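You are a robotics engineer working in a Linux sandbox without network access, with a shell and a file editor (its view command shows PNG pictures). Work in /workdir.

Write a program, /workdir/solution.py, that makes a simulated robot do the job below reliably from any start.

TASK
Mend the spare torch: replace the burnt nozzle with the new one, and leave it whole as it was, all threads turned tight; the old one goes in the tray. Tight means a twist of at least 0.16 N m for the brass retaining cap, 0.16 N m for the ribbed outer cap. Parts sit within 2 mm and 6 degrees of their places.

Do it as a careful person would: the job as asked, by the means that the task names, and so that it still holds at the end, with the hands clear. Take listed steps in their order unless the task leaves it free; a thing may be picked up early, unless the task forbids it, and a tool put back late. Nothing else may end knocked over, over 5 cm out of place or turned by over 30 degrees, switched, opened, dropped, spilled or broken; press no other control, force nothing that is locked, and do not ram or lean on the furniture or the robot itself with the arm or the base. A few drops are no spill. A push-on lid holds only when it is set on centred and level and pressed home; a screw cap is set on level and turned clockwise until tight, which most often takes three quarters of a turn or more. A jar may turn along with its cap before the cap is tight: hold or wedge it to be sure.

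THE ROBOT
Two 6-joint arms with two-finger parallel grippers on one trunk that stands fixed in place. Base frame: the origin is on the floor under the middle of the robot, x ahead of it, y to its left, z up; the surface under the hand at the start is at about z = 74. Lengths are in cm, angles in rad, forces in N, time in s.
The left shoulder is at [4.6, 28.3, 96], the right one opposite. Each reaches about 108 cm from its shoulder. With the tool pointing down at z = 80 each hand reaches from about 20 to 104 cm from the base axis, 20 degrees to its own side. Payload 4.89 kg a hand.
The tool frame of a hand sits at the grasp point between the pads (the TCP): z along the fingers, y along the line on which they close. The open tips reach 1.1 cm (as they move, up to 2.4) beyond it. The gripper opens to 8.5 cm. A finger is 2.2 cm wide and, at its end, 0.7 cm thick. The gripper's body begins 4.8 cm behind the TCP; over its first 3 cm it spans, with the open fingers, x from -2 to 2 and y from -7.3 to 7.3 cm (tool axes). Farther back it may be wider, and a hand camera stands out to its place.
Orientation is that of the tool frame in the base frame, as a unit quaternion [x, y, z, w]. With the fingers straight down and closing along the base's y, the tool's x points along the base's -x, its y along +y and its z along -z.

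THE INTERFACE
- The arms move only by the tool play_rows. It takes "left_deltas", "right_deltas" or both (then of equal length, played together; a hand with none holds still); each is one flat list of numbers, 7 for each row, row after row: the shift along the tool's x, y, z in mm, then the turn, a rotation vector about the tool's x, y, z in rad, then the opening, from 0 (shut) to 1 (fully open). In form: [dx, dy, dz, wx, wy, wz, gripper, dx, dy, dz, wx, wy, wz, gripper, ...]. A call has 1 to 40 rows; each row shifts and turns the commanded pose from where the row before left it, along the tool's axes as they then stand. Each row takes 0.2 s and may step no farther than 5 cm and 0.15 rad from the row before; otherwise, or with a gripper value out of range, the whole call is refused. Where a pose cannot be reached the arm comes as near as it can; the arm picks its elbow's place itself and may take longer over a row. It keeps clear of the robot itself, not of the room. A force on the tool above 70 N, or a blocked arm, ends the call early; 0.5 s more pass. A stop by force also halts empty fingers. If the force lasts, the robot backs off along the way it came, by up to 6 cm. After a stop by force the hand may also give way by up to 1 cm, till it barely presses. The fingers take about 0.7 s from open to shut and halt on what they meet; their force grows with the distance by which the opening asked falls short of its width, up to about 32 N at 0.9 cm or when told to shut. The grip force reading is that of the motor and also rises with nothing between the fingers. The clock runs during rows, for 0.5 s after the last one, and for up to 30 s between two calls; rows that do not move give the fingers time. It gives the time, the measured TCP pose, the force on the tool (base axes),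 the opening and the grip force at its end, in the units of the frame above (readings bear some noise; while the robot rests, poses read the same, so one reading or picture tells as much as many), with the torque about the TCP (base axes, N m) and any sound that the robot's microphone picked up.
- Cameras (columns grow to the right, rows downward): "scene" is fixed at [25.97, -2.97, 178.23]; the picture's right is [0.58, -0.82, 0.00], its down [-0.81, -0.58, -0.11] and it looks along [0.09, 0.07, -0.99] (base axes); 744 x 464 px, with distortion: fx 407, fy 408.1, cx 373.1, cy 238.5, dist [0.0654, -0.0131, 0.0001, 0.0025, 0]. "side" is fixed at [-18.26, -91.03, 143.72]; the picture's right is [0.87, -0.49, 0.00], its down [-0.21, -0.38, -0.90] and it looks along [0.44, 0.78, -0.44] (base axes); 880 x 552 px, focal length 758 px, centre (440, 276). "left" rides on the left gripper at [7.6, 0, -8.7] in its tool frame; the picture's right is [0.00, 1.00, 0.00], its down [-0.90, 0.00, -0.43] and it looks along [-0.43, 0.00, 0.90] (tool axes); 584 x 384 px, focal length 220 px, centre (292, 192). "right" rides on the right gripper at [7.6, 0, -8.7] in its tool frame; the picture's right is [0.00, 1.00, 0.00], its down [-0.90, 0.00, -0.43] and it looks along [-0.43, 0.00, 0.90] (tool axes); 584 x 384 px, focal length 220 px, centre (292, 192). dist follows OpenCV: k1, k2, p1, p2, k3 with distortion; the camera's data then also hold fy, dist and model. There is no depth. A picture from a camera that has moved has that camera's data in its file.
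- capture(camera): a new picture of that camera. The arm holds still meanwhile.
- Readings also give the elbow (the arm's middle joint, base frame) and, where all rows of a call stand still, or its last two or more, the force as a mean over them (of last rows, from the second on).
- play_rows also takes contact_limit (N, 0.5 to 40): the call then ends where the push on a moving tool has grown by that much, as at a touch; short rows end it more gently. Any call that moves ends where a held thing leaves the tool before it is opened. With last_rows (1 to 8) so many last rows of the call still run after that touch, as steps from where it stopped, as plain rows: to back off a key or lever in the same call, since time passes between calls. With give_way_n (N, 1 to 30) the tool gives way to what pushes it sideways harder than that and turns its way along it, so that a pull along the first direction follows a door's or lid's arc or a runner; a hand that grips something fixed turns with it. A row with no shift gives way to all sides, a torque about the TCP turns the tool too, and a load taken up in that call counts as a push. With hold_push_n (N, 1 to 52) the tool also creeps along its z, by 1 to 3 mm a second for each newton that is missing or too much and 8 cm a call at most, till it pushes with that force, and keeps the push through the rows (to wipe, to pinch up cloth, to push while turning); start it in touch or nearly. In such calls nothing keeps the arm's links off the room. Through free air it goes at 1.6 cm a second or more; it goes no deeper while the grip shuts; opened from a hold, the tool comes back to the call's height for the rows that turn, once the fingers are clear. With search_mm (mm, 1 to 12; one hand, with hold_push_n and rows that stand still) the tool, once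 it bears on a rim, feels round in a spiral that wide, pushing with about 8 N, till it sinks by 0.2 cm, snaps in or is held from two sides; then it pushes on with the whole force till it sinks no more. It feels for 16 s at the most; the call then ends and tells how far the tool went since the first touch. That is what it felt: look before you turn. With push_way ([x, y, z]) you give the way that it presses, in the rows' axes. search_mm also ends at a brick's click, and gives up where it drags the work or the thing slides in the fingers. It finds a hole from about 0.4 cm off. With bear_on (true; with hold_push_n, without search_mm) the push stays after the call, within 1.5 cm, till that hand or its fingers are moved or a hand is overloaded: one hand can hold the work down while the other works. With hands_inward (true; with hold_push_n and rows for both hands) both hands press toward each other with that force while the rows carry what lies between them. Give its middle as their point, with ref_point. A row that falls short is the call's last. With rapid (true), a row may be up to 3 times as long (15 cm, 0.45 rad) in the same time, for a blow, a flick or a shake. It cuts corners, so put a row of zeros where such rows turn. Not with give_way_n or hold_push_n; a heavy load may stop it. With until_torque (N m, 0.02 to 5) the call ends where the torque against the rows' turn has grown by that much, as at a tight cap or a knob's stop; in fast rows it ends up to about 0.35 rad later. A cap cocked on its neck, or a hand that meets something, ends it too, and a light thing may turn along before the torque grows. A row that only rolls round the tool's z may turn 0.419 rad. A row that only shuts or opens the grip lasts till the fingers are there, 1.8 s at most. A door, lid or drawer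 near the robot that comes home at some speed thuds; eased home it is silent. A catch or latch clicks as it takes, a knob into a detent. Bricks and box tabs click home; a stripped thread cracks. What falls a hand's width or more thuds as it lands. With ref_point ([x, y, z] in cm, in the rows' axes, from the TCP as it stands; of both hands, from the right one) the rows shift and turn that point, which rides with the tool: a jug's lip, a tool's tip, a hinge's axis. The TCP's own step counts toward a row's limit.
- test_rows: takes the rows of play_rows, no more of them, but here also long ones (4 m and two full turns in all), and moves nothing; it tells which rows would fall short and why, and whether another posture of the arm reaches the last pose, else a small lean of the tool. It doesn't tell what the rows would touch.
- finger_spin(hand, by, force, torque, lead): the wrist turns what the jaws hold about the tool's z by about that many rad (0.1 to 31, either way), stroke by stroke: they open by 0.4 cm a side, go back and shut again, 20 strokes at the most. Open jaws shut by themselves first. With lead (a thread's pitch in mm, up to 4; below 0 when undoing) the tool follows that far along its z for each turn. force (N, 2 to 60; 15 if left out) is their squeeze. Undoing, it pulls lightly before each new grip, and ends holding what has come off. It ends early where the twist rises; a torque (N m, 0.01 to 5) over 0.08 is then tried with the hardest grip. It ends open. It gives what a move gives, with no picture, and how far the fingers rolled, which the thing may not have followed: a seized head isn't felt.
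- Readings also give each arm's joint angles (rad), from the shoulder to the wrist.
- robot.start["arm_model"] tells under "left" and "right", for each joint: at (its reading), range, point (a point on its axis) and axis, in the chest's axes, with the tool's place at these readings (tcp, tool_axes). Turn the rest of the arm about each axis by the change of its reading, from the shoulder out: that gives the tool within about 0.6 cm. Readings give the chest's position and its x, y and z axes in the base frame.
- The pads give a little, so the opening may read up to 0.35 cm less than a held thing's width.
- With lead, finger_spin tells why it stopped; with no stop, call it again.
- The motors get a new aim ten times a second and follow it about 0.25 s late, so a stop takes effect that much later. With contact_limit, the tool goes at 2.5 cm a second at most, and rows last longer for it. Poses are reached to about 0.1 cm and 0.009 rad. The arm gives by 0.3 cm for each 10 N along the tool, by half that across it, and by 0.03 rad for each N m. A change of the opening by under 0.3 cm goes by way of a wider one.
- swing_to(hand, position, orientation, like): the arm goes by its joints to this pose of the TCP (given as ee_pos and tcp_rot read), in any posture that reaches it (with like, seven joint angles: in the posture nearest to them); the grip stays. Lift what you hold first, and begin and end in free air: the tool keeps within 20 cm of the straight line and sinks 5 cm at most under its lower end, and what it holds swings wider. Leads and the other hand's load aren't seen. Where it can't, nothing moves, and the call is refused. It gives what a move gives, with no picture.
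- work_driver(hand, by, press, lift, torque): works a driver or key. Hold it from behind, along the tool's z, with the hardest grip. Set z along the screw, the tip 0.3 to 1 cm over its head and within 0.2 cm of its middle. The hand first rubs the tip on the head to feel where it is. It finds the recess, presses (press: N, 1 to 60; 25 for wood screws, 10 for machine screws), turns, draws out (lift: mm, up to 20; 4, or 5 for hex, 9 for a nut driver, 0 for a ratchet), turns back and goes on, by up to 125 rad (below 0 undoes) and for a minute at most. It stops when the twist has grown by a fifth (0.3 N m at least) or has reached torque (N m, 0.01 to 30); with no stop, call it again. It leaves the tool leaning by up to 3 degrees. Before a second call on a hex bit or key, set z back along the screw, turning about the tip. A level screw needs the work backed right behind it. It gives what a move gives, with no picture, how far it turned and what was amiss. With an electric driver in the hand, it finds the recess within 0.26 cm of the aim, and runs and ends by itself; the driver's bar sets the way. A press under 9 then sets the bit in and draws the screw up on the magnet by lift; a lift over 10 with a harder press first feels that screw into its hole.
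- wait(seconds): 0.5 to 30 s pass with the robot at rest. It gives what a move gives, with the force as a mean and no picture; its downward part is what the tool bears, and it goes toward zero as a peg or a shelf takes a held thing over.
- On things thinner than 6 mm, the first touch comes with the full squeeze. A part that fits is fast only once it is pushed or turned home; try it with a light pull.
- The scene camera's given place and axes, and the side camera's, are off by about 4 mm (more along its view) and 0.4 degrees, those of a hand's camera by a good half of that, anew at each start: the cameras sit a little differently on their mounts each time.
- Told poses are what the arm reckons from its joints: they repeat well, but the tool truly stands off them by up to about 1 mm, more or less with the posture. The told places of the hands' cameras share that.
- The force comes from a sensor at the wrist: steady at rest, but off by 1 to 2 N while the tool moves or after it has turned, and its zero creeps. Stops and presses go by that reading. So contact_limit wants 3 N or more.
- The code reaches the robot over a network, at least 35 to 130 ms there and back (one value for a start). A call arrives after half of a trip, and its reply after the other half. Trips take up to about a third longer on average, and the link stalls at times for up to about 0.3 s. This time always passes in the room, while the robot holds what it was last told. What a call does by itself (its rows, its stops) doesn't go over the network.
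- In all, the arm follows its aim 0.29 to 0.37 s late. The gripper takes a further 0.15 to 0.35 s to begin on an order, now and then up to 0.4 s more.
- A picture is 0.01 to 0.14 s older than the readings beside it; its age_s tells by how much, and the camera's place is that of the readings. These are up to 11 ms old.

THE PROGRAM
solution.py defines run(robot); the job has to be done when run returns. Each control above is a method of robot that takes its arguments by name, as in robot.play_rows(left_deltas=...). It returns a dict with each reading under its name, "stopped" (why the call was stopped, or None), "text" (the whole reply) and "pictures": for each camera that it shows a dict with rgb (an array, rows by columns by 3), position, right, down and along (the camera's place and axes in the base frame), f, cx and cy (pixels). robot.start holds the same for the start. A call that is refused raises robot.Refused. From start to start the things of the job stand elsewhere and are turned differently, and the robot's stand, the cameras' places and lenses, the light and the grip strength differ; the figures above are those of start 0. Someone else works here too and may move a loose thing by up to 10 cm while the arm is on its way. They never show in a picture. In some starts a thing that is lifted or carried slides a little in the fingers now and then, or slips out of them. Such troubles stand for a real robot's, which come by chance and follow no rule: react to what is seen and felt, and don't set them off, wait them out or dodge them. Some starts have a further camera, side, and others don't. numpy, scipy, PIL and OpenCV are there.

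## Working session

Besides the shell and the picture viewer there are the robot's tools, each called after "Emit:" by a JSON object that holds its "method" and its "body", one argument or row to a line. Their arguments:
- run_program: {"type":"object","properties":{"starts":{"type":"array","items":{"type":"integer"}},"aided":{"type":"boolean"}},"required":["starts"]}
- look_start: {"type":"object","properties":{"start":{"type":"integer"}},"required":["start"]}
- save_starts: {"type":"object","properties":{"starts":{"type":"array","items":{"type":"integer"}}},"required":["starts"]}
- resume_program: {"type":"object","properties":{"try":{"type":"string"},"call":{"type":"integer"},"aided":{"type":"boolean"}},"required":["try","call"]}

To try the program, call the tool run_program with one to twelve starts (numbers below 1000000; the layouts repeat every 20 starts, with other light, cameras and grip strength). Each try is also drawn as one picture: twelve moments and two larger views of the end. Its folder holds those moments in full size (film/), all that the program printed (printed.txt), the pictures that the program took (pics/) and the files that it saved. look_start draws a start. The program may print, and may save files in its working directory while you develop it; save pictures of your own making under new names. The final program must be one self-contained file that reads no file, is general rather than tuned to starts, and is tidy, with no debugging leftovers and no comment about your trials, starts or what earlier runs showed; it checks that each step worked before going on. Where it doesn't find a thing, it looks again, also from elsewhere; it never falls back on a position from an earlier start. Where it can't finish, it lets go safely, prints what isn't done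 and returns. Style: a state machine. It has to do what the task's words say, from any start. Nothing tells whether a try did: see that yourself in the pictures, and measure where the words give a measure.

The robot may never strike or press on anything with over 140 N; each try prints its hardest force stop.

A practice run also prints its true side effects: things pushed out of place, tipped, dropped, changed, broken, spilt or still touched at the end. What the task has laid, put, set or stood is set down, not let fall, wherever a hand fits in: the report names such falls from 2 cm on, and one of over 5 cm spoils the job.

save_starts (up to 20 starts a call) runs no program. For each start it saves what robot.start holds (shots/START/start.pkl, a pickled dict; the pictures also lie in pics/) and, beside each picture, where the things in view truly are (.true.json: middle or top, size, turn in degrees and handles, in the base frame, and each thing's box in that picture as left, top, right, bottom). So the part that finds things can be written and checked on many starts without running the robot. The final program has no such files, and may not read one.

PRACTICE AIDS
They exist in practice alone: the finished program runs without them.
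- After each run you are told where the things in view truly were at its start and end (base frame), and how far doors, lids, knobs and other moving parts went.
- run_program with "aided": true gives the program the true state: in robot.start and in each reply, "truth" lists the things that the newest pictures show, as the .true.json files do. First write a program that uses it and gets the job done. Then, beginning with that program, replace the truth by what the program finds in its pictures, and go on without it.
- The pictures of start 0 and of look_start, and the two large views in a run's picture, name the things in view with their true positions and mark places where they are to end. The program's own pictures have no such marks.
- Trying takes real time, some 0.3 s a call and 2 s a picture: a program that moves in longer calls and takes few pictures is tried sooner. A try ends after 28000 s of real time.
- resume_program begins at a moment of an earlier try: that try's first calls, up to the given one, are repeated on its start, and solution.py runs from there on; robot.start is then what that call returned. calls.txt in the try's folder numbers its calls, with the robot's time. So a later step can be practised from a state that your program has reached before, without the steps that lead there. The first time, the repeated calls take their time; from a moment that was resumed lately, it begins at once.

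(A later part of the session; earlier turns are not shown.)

View /workdir/pics/m1.png

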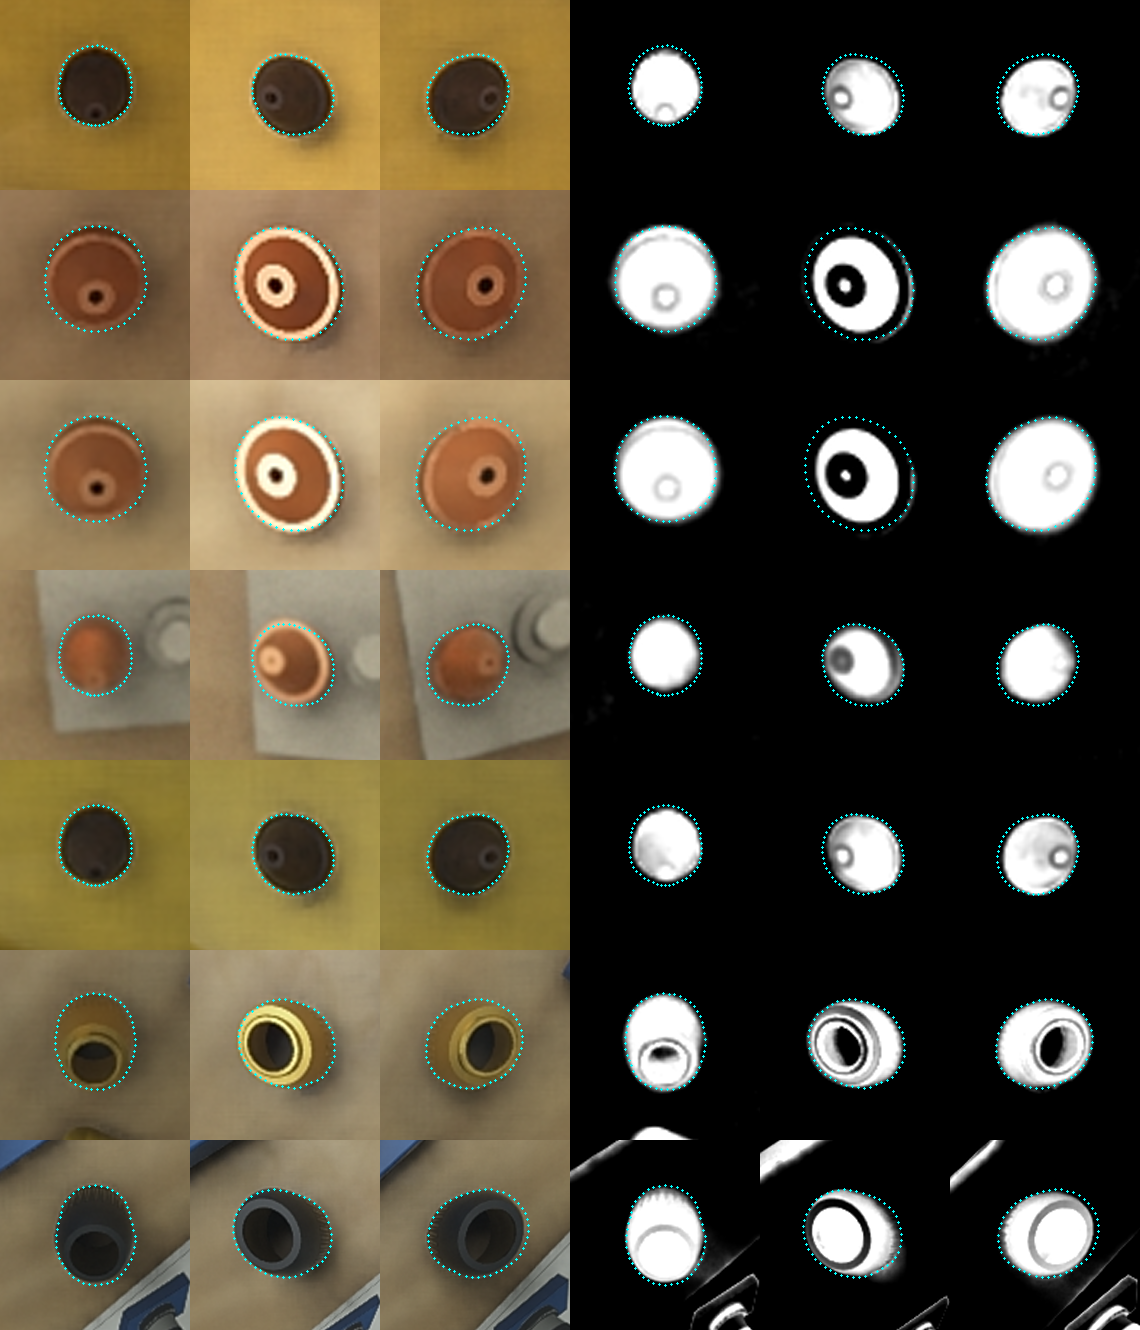

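```bash
cd /workdir && cat > dev/c.sh <<'E'
#!/bin/bash
# c.sh run from to : detailed calls
awk -v a=$2 -v b=$3 '/^        \.[0-9]+ /{n=substr($1,2)+0} n>=a&&n<=b' runs/$1/printed.txt | sed 's/ \+/ /g; s/(left hand): the //; s/force on the tool changed by as much as.*/touch/; s/\[ /[/g; s/ \]/]/g; s/b\[-\?0\. -\?0\.\] //' | grep -v " pic " | cut -c1-${4:-200}
E
chmod +x dev/c.sh; dev/c.sh 015_start4 55 63; echo; dev/c.sh 015_start14 100 106; dev/c.sh 015_start14 134 170; dev/c.sh 015_start14 256 263; echo; dev/c.sh 015_start2 200 205;  dev/c.sh 015_start2 232 283 150; dev/c.sh 015_start2 303 307; dev/c.sh 015_start2 334 341
```

```text
 .55 t65.2 n5 p[39.77 10.75 82.88] b[-0.29 -0.03] q7 -2.51 op 3.72 F[-4. -2.5 1.] Mz 0.17 part [41.3 11. 76.1] t71 
 look_again [41.32 10.88 76.13] tilt 70 head -174 match 0.82 shift [0.03 -0. 0.] | true [41.3 11. 76.1] t71
 .57 t67.2 n7 {'con': 5.0} p[40.58 10.84 80.25] b[-0.29 -0.03] q7 -2.52 op 3.72 F[0.3 -0.5 -0.1] Mz 0.01 part [41.3 11. 76.1] t71 
 .58 t69.2 n7 {'con': 5.0} p[41.33 10.92 77.57] b[-0.29 -0.04] q7 -2.52 op 3.72 F[0.6 0.4 -0.4] Mz -0.01 part [41.3 11. 76.1] t71 
 .59 t70.7 n1 p[41.33 10.92 77.58] b[-0.29 -0.04] q7 -2.52 op 2.32 F[0.4 0.3 -0.1] Mz 0.0 part [41.3 10.9 76.1] t71 
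 .60 t72.9 n8 p[41.22 10.96 93.96] b[-0.29 -0.04] q7 -2.52 op 2.32 F[0.6 -0.2 -0.7] Mz 0.0 part [41.2 11. 92.5] t71 inhand [0.03 -0.03 0.01] 
 .61 t77.3 n19 p[35.81 -8.91 93.9] b[-0.32 0.43] q7 -0.16 op 0.0 F[4.1 4.6 0.8] Mz -0.52 part [31.2 -15.5 75.6] t0 inhand [7.84 -7.96 15.41] STOP row 19 held thing left the tool; the commanded [('hear
The new nozzle is not in the fingers as it should be.
== recover [new nozzle] t=77.3 call 61
 .62 t78.7 n4 p[35.81 -8.9 93.89] b[-0.32 0.43] q7 -0.16 op 0.0 F[4.1 4.5 0.6] Mz -0.5 part [31.2 -15.5 75.6] t0 
 .63 t80.1 n1 p[35.81 -8.9 93.89] b[-0.32 0.43] q7 -0.16 op 3.67 F[3.8 4.4 0.7] Mz -0.49 part [31.2 -15.5 75.6] t0 
== find [new nozzle] t=80.1 call 63

 .100 t147.7 n14 p[38.07 0.1 84.56] q7 -2.79 op 6.52 F[0.3 0. 0.1] Mz 0.01 part [38. 0. 84.3] t0 
 .101 t149.7 n1 p[38.03 0.02 84.61] q7 -2.79 op 5.12 F[-2.3 -4.1 -0.1] Mz 0.04 part [38. 0. 84.3] t0 
 .102 t152.4 n9 p[37.97 0.09 84.68] q7 0.77 op 5.12 F[-5.1 -7.3 1.1] Mz 0.0 part [38. 0. 84.3] t0 inhand [0.01 -0.09 -0.04] 
 .103 t154.5 n7 {'con': 5.0} p[38.08 0.16 85.32] b[-0.01 0.] q7 0.77 op 5.12 F[0.1 0. -0.8] Mz 0.0 part [38.2 0.1 85.] t0 inhand [-0.08 -0.07 -0.1] 
 .104 t157.6 n8 p[38.01 0.06 91.92] q7 0.76 op 0.0 F[0. 0.6 -0.3] Mz 0.0 part [38. 0. 84.3] t0 inhand [0.02 -0.05 7.2] STOP row 8 held thing left the tool; the commanded p [('stopped in row 8 (left ha
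The ribbed outer cap is not in the fingers as it should be.
== recover [ribbed outer cap] t=157.6 call 104
 .105 t159.1 n4 p[38.01 0.06 91.92] q7 0.76 op 0.0 F[0.1 0.4 -0.5] Mz -0.01 part [38. 0. 84.3] t0 
 .106 t161.0 n1 p[38.01 0.06 91.92] q7 0.76 op 6.52 F[0. 0.4 -0.3] Mz 0.01 part [38. 0. 84.3] t0 
 .134 t198.0 n4 p[38.08 0.08 93.94] q7 1.58 op 8.52 F[-0.9 -1.1 -0.6] Mz 0.01 part [38. 0. 84.3] t0 
 .135 t199.1 n2 p[37.95 0.2 92.03] b[-0. 0.01] q7 1.56 op 8.52 F[-0.9 -1. 0.2] Mz 0.02 part [38. 0. 84.3] t0 
 .136 t201.0 n6 {'con': 6.0} p[38.04 0.12 89.62] b[-0. -0.01] q7 1.57 op 8.52 F[-0.4 -0.1 0.2] Mz 0.0 part [38. 0. 84.3] t0 
 .137 t202.9 n6 {'con': 6.0} p[38.03 0.11 87.08] q7 1.57 op 8.52 F[1. 0.2 -1.] Mz -0.01 part [38. 0. 84.3] t0 
 .138 t204.8 n6 {'con': 6.0} p[38.05 0.13 84.62] b[0.01 0.] q7 1.57 op 8.52 F[-1.4 0.2 0.6] Mz 0.01 part [38. 0. 84.3] t0 
 .139 t205.8 n1 p[38.04 0.12 84.64] b[0.01 0.] q7 1.57 op 8.52 F[-1.3 0.3 0.7] Mz 0.0 part [38. 0. 84.3] t0 
 .140 t207.9 n1 p[38.04 0.12 84.65] b[0.01 0.] q7 1.57 op 5.16 F[-1.9 0.8 3.5] Mz -0.01 part [38. 0. 84.3] t0 
 .141 t209.4 n1 p[38.04 0.13 84.59] b[0.01 0.] q7 1.57 op 7.88 F[-1.5 0.2 1.] Mz 0.01 part [38. 0. 84.3] t0 
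 .142 t210.9 n4 p[38.11 0.12 84.59] q7 -0.00 op 7.88 F[1.2 3.3 -0.3] Mz -0.02 part [38. 0. 84.3] t0 
 .143 t213.1 n1 p[38.04 0.02 84.62] b[0.01 0.] q7 -0.00 op 5.16 F[1.6 -0.9 0.] Mz 0.0 part [38. 0. 84.3] t0 
 .144 t214.4 n1 p[38.02 0.12 84.66] b[0.01 0.] q7 -0.00 op 7.88 F[0.9 2.8 0.] Mz 0.0 part [38. 0. 84.3] t0 
== take_off [ribbed outer cap] t=214.4 call 144
 .145 t216.1 n5 p[38.03 0.13 93.87] b[0.01 0.] q7 -0.00 op 7.88 F[0.6 3.1 -0.3] Mz -0.02 part [38. 0. 84.3] t0 
 .146 t217.4 n3 p[44.12 -4.56 93.91] q7 -0.00 op 7.88 F[0.5 2.9 0.5] Mz 0.0 part [38. 0. 84.3] t0 
 find_slab torch n=1 [38.07 0.1 76.34 -0.] 1.0
 .148 t219.1 n1 p[44.12 -4.55 93.91] q7 -0.00 op 6.56 F[0.6 2.8 0.3] Mz 0.0 part [38. 0. 84.3] t0 
 .149 t220.4 n3 p[38.05 0.08 94.05] b[0.01 -0.] q7 0.00 op 6.56 F[1.3 2.7 0.1] Mz -0.01 part [38. 0. 84.3] t0 
 .150 t222.5 n7 p[38.02 0.06 94.05] q7 -2.80 op 6.56 F[1.9 4.7 0.] Mz -0.02 part [38. 0. 84.3] t0 
 .151 t223.6 n2 p[38.01 0.1 91.59] b[0. 0.01] q7 -2.80 op 6.56 F[2.7 5.2 -0.1] Mz 0.0 part [38. 0. 84.3] t0 
 .152 t225.5 n6 {'con': 6.0} p[38. 0.07 89.14] q7 -2.80 op 6.56 F[-0.8 -0.5 -0.2] Mz 0.01 part [38. 0. 84.3] t0 
 .153 t227.4 n6 {'con': 6.0} p[37.99 0.08 86.56] q7 -2.80 op 6.56 F[0.7 0.7 0.2] Mz -0.01 part [38. 0. 84.3] t0 
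 .154 t229.3 n6 {'con': 6.0} p[38.01 0.09 84.17] b[0. 0.01] q7 -2.80 op 6.56 F[-0.7 0. 0.] Mz 0.01 part [38. 0. 84.3] t0 
 .155 t230.2 n1 p[38.01 0.1 84.18] b[0. 0.01] q7 -2.80 op 6.56 F[-0.7 0. 0.1] Mz 0.01 part [38. 0. 84.3] t0 
 .156 t231.4 n2 {'con': 8.0} p[37.96 0.1 84.67] b[-0.01 -0.] q7 -2.80 op 6.56 F[0.6 0.1 -0.2] Mz -0.02 part [38. 0. 84.3] t0 
 .157 t233.5 n1 p[37.96 0.08 84.69] q7 -2.80 op 5.2 F[-2.7 -0.3 2.1] Mz -0.01 part [38. 0. 84.3] t0 
 .158 t235.8 n3 p[37.99 0.14 84.65] q7 -1.83 op 5.08 F[0.2 0.7 0.] Mz -1.01 part [37.9 0. 84.3] t0 inhand [-0.2 0.06 -0.1] 
 .159 t237.1 n7 {'con': 5.0} p[38. 0.13 84.68] q7 -1.81 op 5.08 F[-0.1 0.6 0.] Mz 0.01 part [37.9 0. 84.4] t0 inhand [-0.21 0.04 -0.17] STOP row 4 touch
 .160 t238.2 n2 p[37.99 0.13 84.65] q7 -1.81 op 5.08 F[-0.1 0.6 0.2] Mz 0.03 part [37.9 0. 84.3] t0 inhand [-0.2 0.05 -0.1] 
 .161 t239.6 n1 p[37.99 0.12 84.65] q7 -1.82 op 6.48 F[-0.4 -0.2 -0.1] Mz 0.01 part [37.9 0. 84.3] t0 
== take_off [ribbed outer cap] t=239.6 call 161
 .162 t241.3 n5 p[37.95 0.12 93.92] q7 -1.82 op 6.48 F[0.2 -0.4 -0.1] Mz 0.01 part [37.9 0. 84.3] t0 
 .163 t245.0 n15 p[44.18 -4.62 93.89] b[0. -0.01] q7 -0.00 op 6.48 F[-1.3 -2. 0.] Mz 0.01 part [37.9 0. 84.3] t0 
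 find_slab torch n=1 [38.01 0.14 76.34 0.08] 0.98
 .165 t246.5 n3 p[37.9 0.09 93.89] b[-0.01 0.] q7 0.01 op 6.48 F[-1. -2.6 0.4] Mz 0.0 part [37.9 0. 84.3] t0 
 .166 t248.6 n7 p[37.86 0.11 93.86] q7 -2.81 op 6.48 F[0.1 0.5 -0.4] Mz 0.01 part [37.9 0. 84.3] t0 
 .167 t249.7 n2 p[37.98 0.08 91.6] b[-0. -0.01] q7 -2.79 op 6.48 F[0.2 -0.1 0.] Mz 0.01 part [37.9 0. 84.3] t0 
 .168 t251.6 n6 {'con': 6.0} p[37.97 0.25 89.15] q7 -2.80 op 6.48 F[0.1 0.5 0.] Mz -0.01 part [37.9 0. 84.3] t0 
 .169 t253.5 n6 {'con': 6.0} p[37.95 0.15 86.69] q7 -2.81 op 6.48 F[-0.1 0. 0.2] Mz 0.01 part [37.9 0. 84.3] t0 
 .170 t255.4 n6 {'con': 6.0} p[37.93 0.09 84.1] q7 -2.80 op 6.48 F[0. 0.1 -0.5] Mz 0.01 part [37.9 0. 84.3] t0 
 .256 t388.6 n5 {'con': 6.0} p[37.91 0.13 88.81] q7 0.01 op 3.72 F[-0.1 0. -0.2] Mz 0.0 part [37.9 0.1 85.8] t0 
 .257 t390.3 n5 {'con': 6.0} p[38. 0.11 86.82] b[-0.01 -0.] q7 0.00 op 3.76 F[-0.2 0.5 0.4] Mz 0.01 part [37.9 0.1 85.8] t0 
 .258 t391.8 n1 p[38. 0.11 86.83] b[-0.01 -0.] q7 0.00 op 2.32 F[-0.1 0.3 0.5] Mz 0.0 part [37.9 0.1 85.8] t1 
 .259 t393.9 n7 {'con': 6.0} p[37.97 0.13 88.11] b[-0.01 -0.] q7 0.00 op 2.32 F[-0.2 -0.7 -1.8] Mz -0.01 part [37.9 0.1 87.1] t1 inhand [-0.02 -0.07 -0.08] 
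 .260 t395.2 n3 p[38.01 0.13 89.54] b[0. 0.01] q7 -0.01 op 2.32 F[-0.3 -0.3 -1.1] Mz -0.01 part [37.9 0.1 88.5] t0 inhand [0.01 -0.09 -0.05] 
 .261 t396.5 n3 p[38.02 0.12 93.97] b[0. 0.01] q7 -0.01 op 0.0 F[0.1 -0.2 -1.] Mz -0.03 part [37.9 0. 85.8] t0 inhand [-0.01 -0.13 7.08] 
The burnt nozzle is not in the fingers as it should be.
== recover [burnt nozzle] t=396.5 call 261
 .262 t397.3 n4 p[38.02 0.12 93.96] b[0. 0.01] q7 -0.01 op 0.0 F[0.1 -0.2 -1.1] Mz -0.01 part [37.9 0. 85.8] t0 STOP row 1 held thing left the tool; the commanded p [('stopped in row 1 (left hand)', '
 .263 t399.0 n1 p[38.02 0.12 93.96] b[0. 0.01] q7 -0.01 op 3.68 F[0. -0.3 -1.] Mz -0.02 part [37.9 0. 85.8] t0 
== find [burnt nozzle] t=399.0 call 263

 .200 t317.2 n2 p[38.16 -4.91 90.68] b[0. 0.01] q7 -0.00 op 2.39 F[0.6 1.6 -1.8] Mz 0.01 part [38.1 -4.9 89.7] t0 inhand [0.01 -0.03 -0.01] 
 .201 t319.2 n6 {'con': 4.0} p[38.15 -4.94 89.15] b[0. -0.01] q7 0.00 op 2.39 F[0.2 -0.1 0.2] Mz 0.0 part [38.1 -4.9 88.2] t0 inhand [0.01 -0.01 -0.04] 
 .202 t321.2 n6 {'con': 4.0} p[38.15 -4.92 87.69] b[0. 0.01] q7 -0.00 op 2.39 F[0.6 1.1 0.] Mz 0.01 part [38.1 -4.9 86.7] t0 inhand [0. -0.01 -0.] 
 .203 t323.4 n7 {'con': 3.5} p[38.14 -4.96 86.97] q7 0.00 op 2.39 F[-0.3 -0.2 -0.4] Mz -0.01 part [38.1 -4.9 86.] t0 inhand [0.02 0.02 -0.02] 
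 .204 t325.0 n7 {'con': 3.5} p[38.11 -4.94 86.75] q7 0.00 op 2.39 F[0. -0.1 0.5] Mz -0.01 part [38.1 -4.9 85.8] t0 inhand [-0.01 0.02 -0.04] STOP row 5 touch
 .205 t326.5 n1 p[38.11 -4.95 86.75] q7 0.00 op 3.69 F[0.4 -0.2 0.2] Mz -0.01 part [38.1 -4.9 85.8] t0 
== settle [new nozzle] t=326.5 call 205
 .232 t364.1 n2 p[38.12 -4.85 92.] q7 -0.00 op 3.84 F[-0.3 -0.7 0.] Mz 0.0 part [38.1 -4.9 91.3] t0 inhand [0.02 -0.05 0.33] 
 .233 t366.3 n7 {'con': 4.0} p[38.02 -4.79 89.85] q7 -0.00 op 3.84 F[0.3 0.2 -2.2] Mz 0.0 part [38.1 -4.9 89.1] t0 inhand [-0.09 -0.03 0.38] 
 .234 t368.5 n7 {'con': 4.0} p[38.1 -4.84 87.81] q7 -0.00 op 3.84 F[-0.3 -0.3 -1.] Mz 0.0 part [38.1 -4.9 87.1] t0 inhand [0. -0.04 0.34] 
 .235 t370.7 n7 {'con': 4.0} p[38.08 -4.88 85.9] q7 -0.00 op 3.84 F[-0.7 -1.4 1.3] Mz -0.01 part [38.1 -4.9 85.2] t0 inhand [0.01 0. 0.33] 
 .236 t372.6 n5 {'con': 3.5} p[37.98 -4.91 85.28] q7 0.00 op 3.84 F[-2.1 -5.8 -5.9] Mz -0.04 part [38. -5. 84.6] t0 inhand [-0.03 -0.05 0.31] STOP row
 .237 t374.4 n1 p[38.01 -4.87 85.39] q7 0.00 op 5.33 F[-0.3 0.2 -0.1] Mz -0.02 part [38. -4.9 84.5] t0 
== tighten [brass retaining cap] t=374.4 call 237
 .238 t376.9 n7 p[38.08 -4.8 85.48] q7 2.80 op 5.33 F[-4.7 -8.8 6.9] Mz -0.12 part [38. -4.9 84.5] t0 
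 .239 t378.1 n2 {'con': 8.0} p[38.13 -4.86 84.87] b[-0.01 0.] q7 2.80 op 5.33 F[0.5 -0.5 0.3] Mz 0.01 part [38. -4.9 84.5] t0 
 .240 t380.4 n1 p[38.06 -4.9 84.86] b[-0. 0.01] q7 2.80 op 3.97 F[-2.5 -1.6 2.7] Mz 0.01 part [38. -5. 84.5] t0 
 .241 t384.5 n14 {'unt': 0.15} p[38.03 -4.96 84.82] q7 -0.35 op 3.97 F[4.9 9.1 -8.7] Mz 0.09 part [38. -5. 84.5] t0 inhand [-0.01 -0.05 -0.05] STOP ro
 .242 t386.0 n1 p[38.03 -4.96 84.82] q7 -0.34 op 5.33 F[4.9 10.4 -9.3] Mz 0.09 part [38. -5. 84.5] t0 
 .243 t388.6 n8 p[38.02 -4.96 84.82] q7 2.80 op 5.33 F[-0.6 -0.7 0.1] Mz -0.01 part [38. -5. 84.5] t0 
 .244 t389.6 n1 {'con': 8.0} p[38.13 -4.85 84.72] q7 2.80 op 5.33 F[-0.3 0.3 -0.6] Mz 0.0 part [38. -5. 84.5] t0 
 .245 t391.8 n1 p[38.02 -4.94 84.7] q7 2.80 op 3.97 F[-2.5 -1.4 0.1] Mz 0.01 part [38. -5. 84.5] t0 
 .246 t396.0 n14 {'unt': 0.15} p[38.02 -4.96 84.62] q7 -0.95 op 3.97 F[6. 10.4 -11.] Mz 0.09 part [38. -5. 84.4] t0 inhand [-0.01 -0.02 -0.07] STOP ro
 .247 t397.4 n1 p[38.02 -4.96 84.62] q7 -0.94 op 5.33 F[6.7 10.7 -11.3] Mz 0.13 part [38. -5. 84.4] t0 
 .248 t400.2 n10 p[38.02 -4.97 84.63] q7 2.80 op 5.33 F[0.5 -1.6 -0.2] Mz 0.0 part [38. -5. 84.4] t0 
 .249 t401.2 n1 {'con': 8.0} p[38.14 -4.87 84.61] q7 2.80 op 5.33 F[0.1 0.7 0.] Mz 0.0 part [38. -5. 84.4] t0 
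 .250 t403.6 n1 p[38.02 -4.93 84.65] q7 2.80 op 4.0 F[-1.5 -1.9 0.] Mz 0.0 part [38. -5. 84.4] t0 
 .251 t407.2 n14 {'unt': 0.15} p[38.05 -4.95 84.56] q7 -0.36 op 4.0 F[4.2 9.7 -8.7] Mz 0.11 part [38. -5. 84.3] t0 inhand [-0. -0.07 -0.07] STOP row 1
 .252 t408.7 n1 p[38.05 -4.95 84.56] q7 -0.34 op 5.33 F[4.8 10.2 -9.4] Mz 0.11 part [38. -5. 84.3] t0 
 .253 t411.2 n8 p[38.05 -4.96 84.57] q7 2.81 op 5.33 F[-0.4 0.7 -0.3] Mz 0.03 part [38. -5. 84.3] t0 
 .254 t412.2 n1 {'con': 8.0} p[38.1 -4.91 84.6] q7 2.80 op 5.33 F[0.6 0.4 0.2] Mz 0.0 part [38. -5. 84.3] t0 
 .255 t413.6 n1 p[38.02 -4.97 84.6] q7 2.80 op 4.0 F[-2.2 -2.7 0.3] Mz 0.01 part [38. -5. 84.3] t0 
 .256 t417.3 n14 {'unt': 0.15} p[38.02 -4.94 84.5] q7 -0.78 op 4.0 F[5.7 11.1 -10.4] Mz 0.09 part [38. -5. 84.2] t0 inhand [-0.01 -0.02 -0.05] STOP ro
 .257 t418.7 n1 p[38.02 -4.95 84.5] q7 -0.77 op 5.33 F[6.5 11.6 -10.6] Mz 0.12 part [38. -5. 84.2] t0 
 .258 t421.3 n9 p[38.02 -4.95 84.51] q7 2.80 op 5.33 F[0. 0.3 0.1] Mz 0.01 part [38. -5. 84.2] t0 
 .259 t422.4 n1 {'con': 8.0} p[38.14 -4.82 84.54] q7 2.80 op 5.33 F[0.1 0. -1.] Mz 0.01 part [38. -5. 84.2] t0 
 .260 t424.5 n1 p[38.02 -4.9 84.56] b[0.01 0.01] q7 2.79 op 3.97 F[-1.4 -2.2 -0.6] Mz 0.01 part [38. -5. 84.2] t0 
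 .261 t428.6 n11 {'unt': 0.15} p[38.03 -5. 84.44] q7 -0.91 op 3.97 F[5.4 11.6 -10.6] Mz 0.09 part [38. -5. 84.1] t0 inhand [-0.01 -0.03 -0.06] STOP ro
 .262 t430.1 n1 p[38.03 -5. 84.45] q7 -0.90 op 5.27 F[5.8 11.2 -10.4] Mz 0.12 part [38. -5. 84.1] t0 
 .263 t432.9 n10 p[38.03 -5.01 84.45] q7 2.80 op 5.27 F[-0.2 -0.1 0.5] Mz 0.0 part [38. -5. 84.1] t0 
 .264 t433.9 n1 {'con': 8.0} p[38.16 -4.87 84.45] q7 2.80 op 5.27 F[-0.3 -0.8 -0.1] Mz -0.01 part [38. -5. 84.1] t0 
 .265 t436.0 n1 p[38.03 -4.95 84.48] q7 2.81 op 3.97 F[-3.7 -2.4 2.8] Mz -0.01 part [38. -5. 84.1] t0 
 .266 t437.2 n2 {'unt': 0.15} p[38.04 -4.95 84.46] q7 2.10 op 3.97 F[-1.1 0.5 -0.1] Mz 0.06 part [38. -5. 84.1] t0 inhand [0.1 0.03 -0.05] 
 .267 t438.6 n1 p[38.11 -4.88 84.36] q7 2.09 op 5.33 F[0.8 1.6 -2.] Mz 0.02 part [38. -5. 84.1] t0 
 .268 t439.7 n1 p[38.1 -4.88 84.36] q7 2.09 op 5.33 F[0.8 1.8 -1.8] Mz 0.03 part [38. -5. 84.1] t0 
 .269 t441.8 n1 p[38.05 -4.85 84.36] b[0.01 0.01] q7 2.09 op 3.97 F[-1.8 0.3 -1.5] Mz 0.01 part [38. -5. 84.1] t0 
 .270 t442.8 n1 p[38.07 -4.85 84.35] b[0.01 0.] q7 1.95 op 3.97 F[-1.3 -0.9 -1.7] Mz 0.07 part [38. -5. 84.1] t0 inhand [0.17 0.01 -0.05] 
 .271 t443.8 n1 p[38.08 -4.86 84.35] b[0.01 0.] q7 1.80 op 3.97 F[-1.1 -0.4 -2.1] Mz 0.07 part [38. -5. 84.1] t0 inhand [0.17 0. -0.05] 
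 .272 t444.9 n1 p[38.09 -4.86 84.34] b[0.01 0.01] q7 1.65 op 3.97 F[-0.9 -0.4 -3.2] Mz 0.06 part [38. -5. 84.1] t0 inhand [0.17 -0.01 -0.06] 
 .273 t445.9 n1 p[38.1 -4.88 84.34] b[0.01 0.] q7 1.50 op 3.97 F[-0.1 1.1 -4.1] Mz 0.06 part [38. -5. 84.1] t0 inhand [0.16 -0.02 -0.06] 
 .274 t446.9 n1 p[38.12 -4.91 84.34] b[0.01 -0.] q7 1.35 op 3.97 F[2.2 3.6 -3.7] Mz 0.11 part [38. -5. 84.1] t0 inhand [0.16 -0. -0.06] 
 .275 t447.9 n1 p[38.13 -4.92 84.33] b[0.01 0.] q7 1.21 op 3.97 F[2.4 4.4 -4.8] Mz 0.22 part [38. -5. 84.1] t0 inhand [0.16 -0.01 -0.07] 
 .276 t449.4 n1 p[38.13 -4.92 84.33] b[0.01 0.] q7 1.20 op 5.33 F[2.9 5.5 -4.7] Mz 0.05 part [38. -5. 84.1] t0 
 .277 t450.4 n1 p[38.13 -4.92 84.33] b[0.01 0.] q7 1.20 op 5.33 F[2.6 5.7 -5.2] Mz 0.06 part [38. -5. 84.1] t0 
 .278 t451.4 n1 {'con': 8.0} p[38.12 -4.78 84.44] q7 1.20 op 5.33 F[-0.5 -0.5 0.3] Mz 0.01 part [38. -5. 84.1] t0 
 .279 t453.5 n1 p[38.15 -4.87 84.47] q7 1.20 op 3.97 F[0.4 -3.6 1.1] Mz -0.02 part [38. -5. 84.1] t0 
 .280 t454.5 n1 p[38.15 -4.9 84.46] q7 1.05 op 3.91 F[2.6 -3.8 -0.7] Mz 0.06 part [38. -5. 84.1] t0 inhand [0.15 -0.05 -0.07] 
 .281 t455.5 n1 p[38.15 -4.92 84.47] b[-0. 0.01] q7 0.91 op 3.88 F[1.6 -5.8 -0.1] Mz 0.29 part [38. -5. 84.1] t0 inhand [0.14 -0.05 -0.06] 
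 .282 t457.4 n1 p[38.17 -4.93 84.49] b[-0. 0.01] q7 0.91 op 5.33 F[0.2 0.5 0.] Mz 0.01 part [38. -5. 84.1] t0 
The brass retaining cap took 3.06 turns and a twist of 0.28 N m.
 .283 t459.2 n5 p[38.09 -4.77 93.91] q7 0.90 op 5.33 F[0.5 0.4 -0.6] Mz 0.0 part [38. -5. 84.1] t0 
== find [torch shield] t=459.2 call 283
 .303 t487.8 n2 p[38.17 -4.92 91.43] q7 -0.00 op 3.19 F[1.2 3. -1.3] Mz 0.03 part [38.1 -4.8 90.1] t0 inhand [0.08 0.04 -0.05] 
 .304 t489.5 n4 {'con': 4.0} p[38.23 -4.94 90.25] q7 -0.00 op 3.19 F[0.6 -0.6 -0.3] Mz -0.01 part [38.1 -4.9 88.9] t0 inhand [0.07 -0.06 -0.03] 
 .305 t491.1 n4 {'con': 4.0} p[38.13 -4.87 89.14] q7 -0.00 op 3.19 F[-0.9 -0.1 -1.] Mz -0.01 part [38. -4.8 87.8] t0 inhand [0.09 -0.03 -0.04] 
 .306 t493.5 n7 {'con': 3.5} p[38.15 -4.94 88.65] q7 -0.00 op 3.19 F[0.3 -0.5 0.4] Mz 0.0 part [38. -4.9 87.3] t0 inhand [0.09 -0.07 -0.03] STOP row 7 touch
 !! moved torch shield [38.0, -4.9, 87.3] -> [38.0, -4.9, 86.9] tilt 0
 .307 t495.1 n1 p[38.21 -4.89 88.67] q7 -0.00 op 4.59 F[0. 0. 0.7] Mz -0.01 part [38. -4.9 86.9] t0 
== settle [torch shield] t=495.1 call 307
 .334 t532.7 n2 p[38.11 -4.83 93.54] q7 -0.00 op 5.12 F[1.5 1.1 -1.1] Mz 0.01 part [38.2 -4.9 93.2] t0 inhand [-0.06 0.01 -0.02] 
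 .335 t534.9 n7 {'con': 4.0} p[38.09 -4.83 91.52] q7 0.00 op 5.12 F[-0.6 -0.6 -0.8] Mz 0.01 part [38.2 -4.9 91.2] t0 inhand [-0.08 0.02 -0.04] 
 .336 t537.1 n7 {'con': 4.0} p[38.13 -4.86 89.55] q7 0.00 op 5.12 F[-1. -0.4 -0.7] Mz 0.01 part [38.2 -5. 89.2] t0 inhand [-0.09 -0.06 -0.01] 
 .337 t539.4 n7 {'con': 4.0} p[38.06 -4.79 87.53] b[0. 0.01] q7 -0.00 op 5.12 F[0.5 -0.2 -0.8] Mz -0.02 part [38.1 -4.9 87.2] t0 inhand [-0.05 -0.05 -0.03] 
 .338 t541.6 n7 {'con': 4.0} p[38.07 -4.85 85.51] q7 0.00 op 5.12 F[0.8 0.1 -0.5] Mz 0.01 part [38.1 -4.9 85.2] t0 inhand [-0. -0.02 -0.05] 
 .339 t543.6 n7 {'con': 3.5} p[38.03 -4.87 85.08] q7 0.00 op 5.12 F[-0.7 0.5 0.2] Mz -0.01 part [38.1 -5. 84.8] t0 inhand [-0.09 -0.05 -0.08] STOP row 7 touch
 !! moved ribbed outer cap [38.1, -5.0, 84.8] -> [38.0, -5.0, 84.3] tilt 0
 .340 t545.1 n1 p[38.08 -4.8 85.08] q7 0.00 op 6.51 F[-0.8 0.1 -0.4] Mz -0.01 part [38. -5. 84.3] t0 
== tighten [ribbed outer cap] t=545.1 call 340
 .341 t547.3 n7 p[38.07 -4.8 85.07] q7 2.80 op 6.51 F[-5.1 -9.3 8.] Mz -0.11 part [38. -5. 84.3] t0 
```

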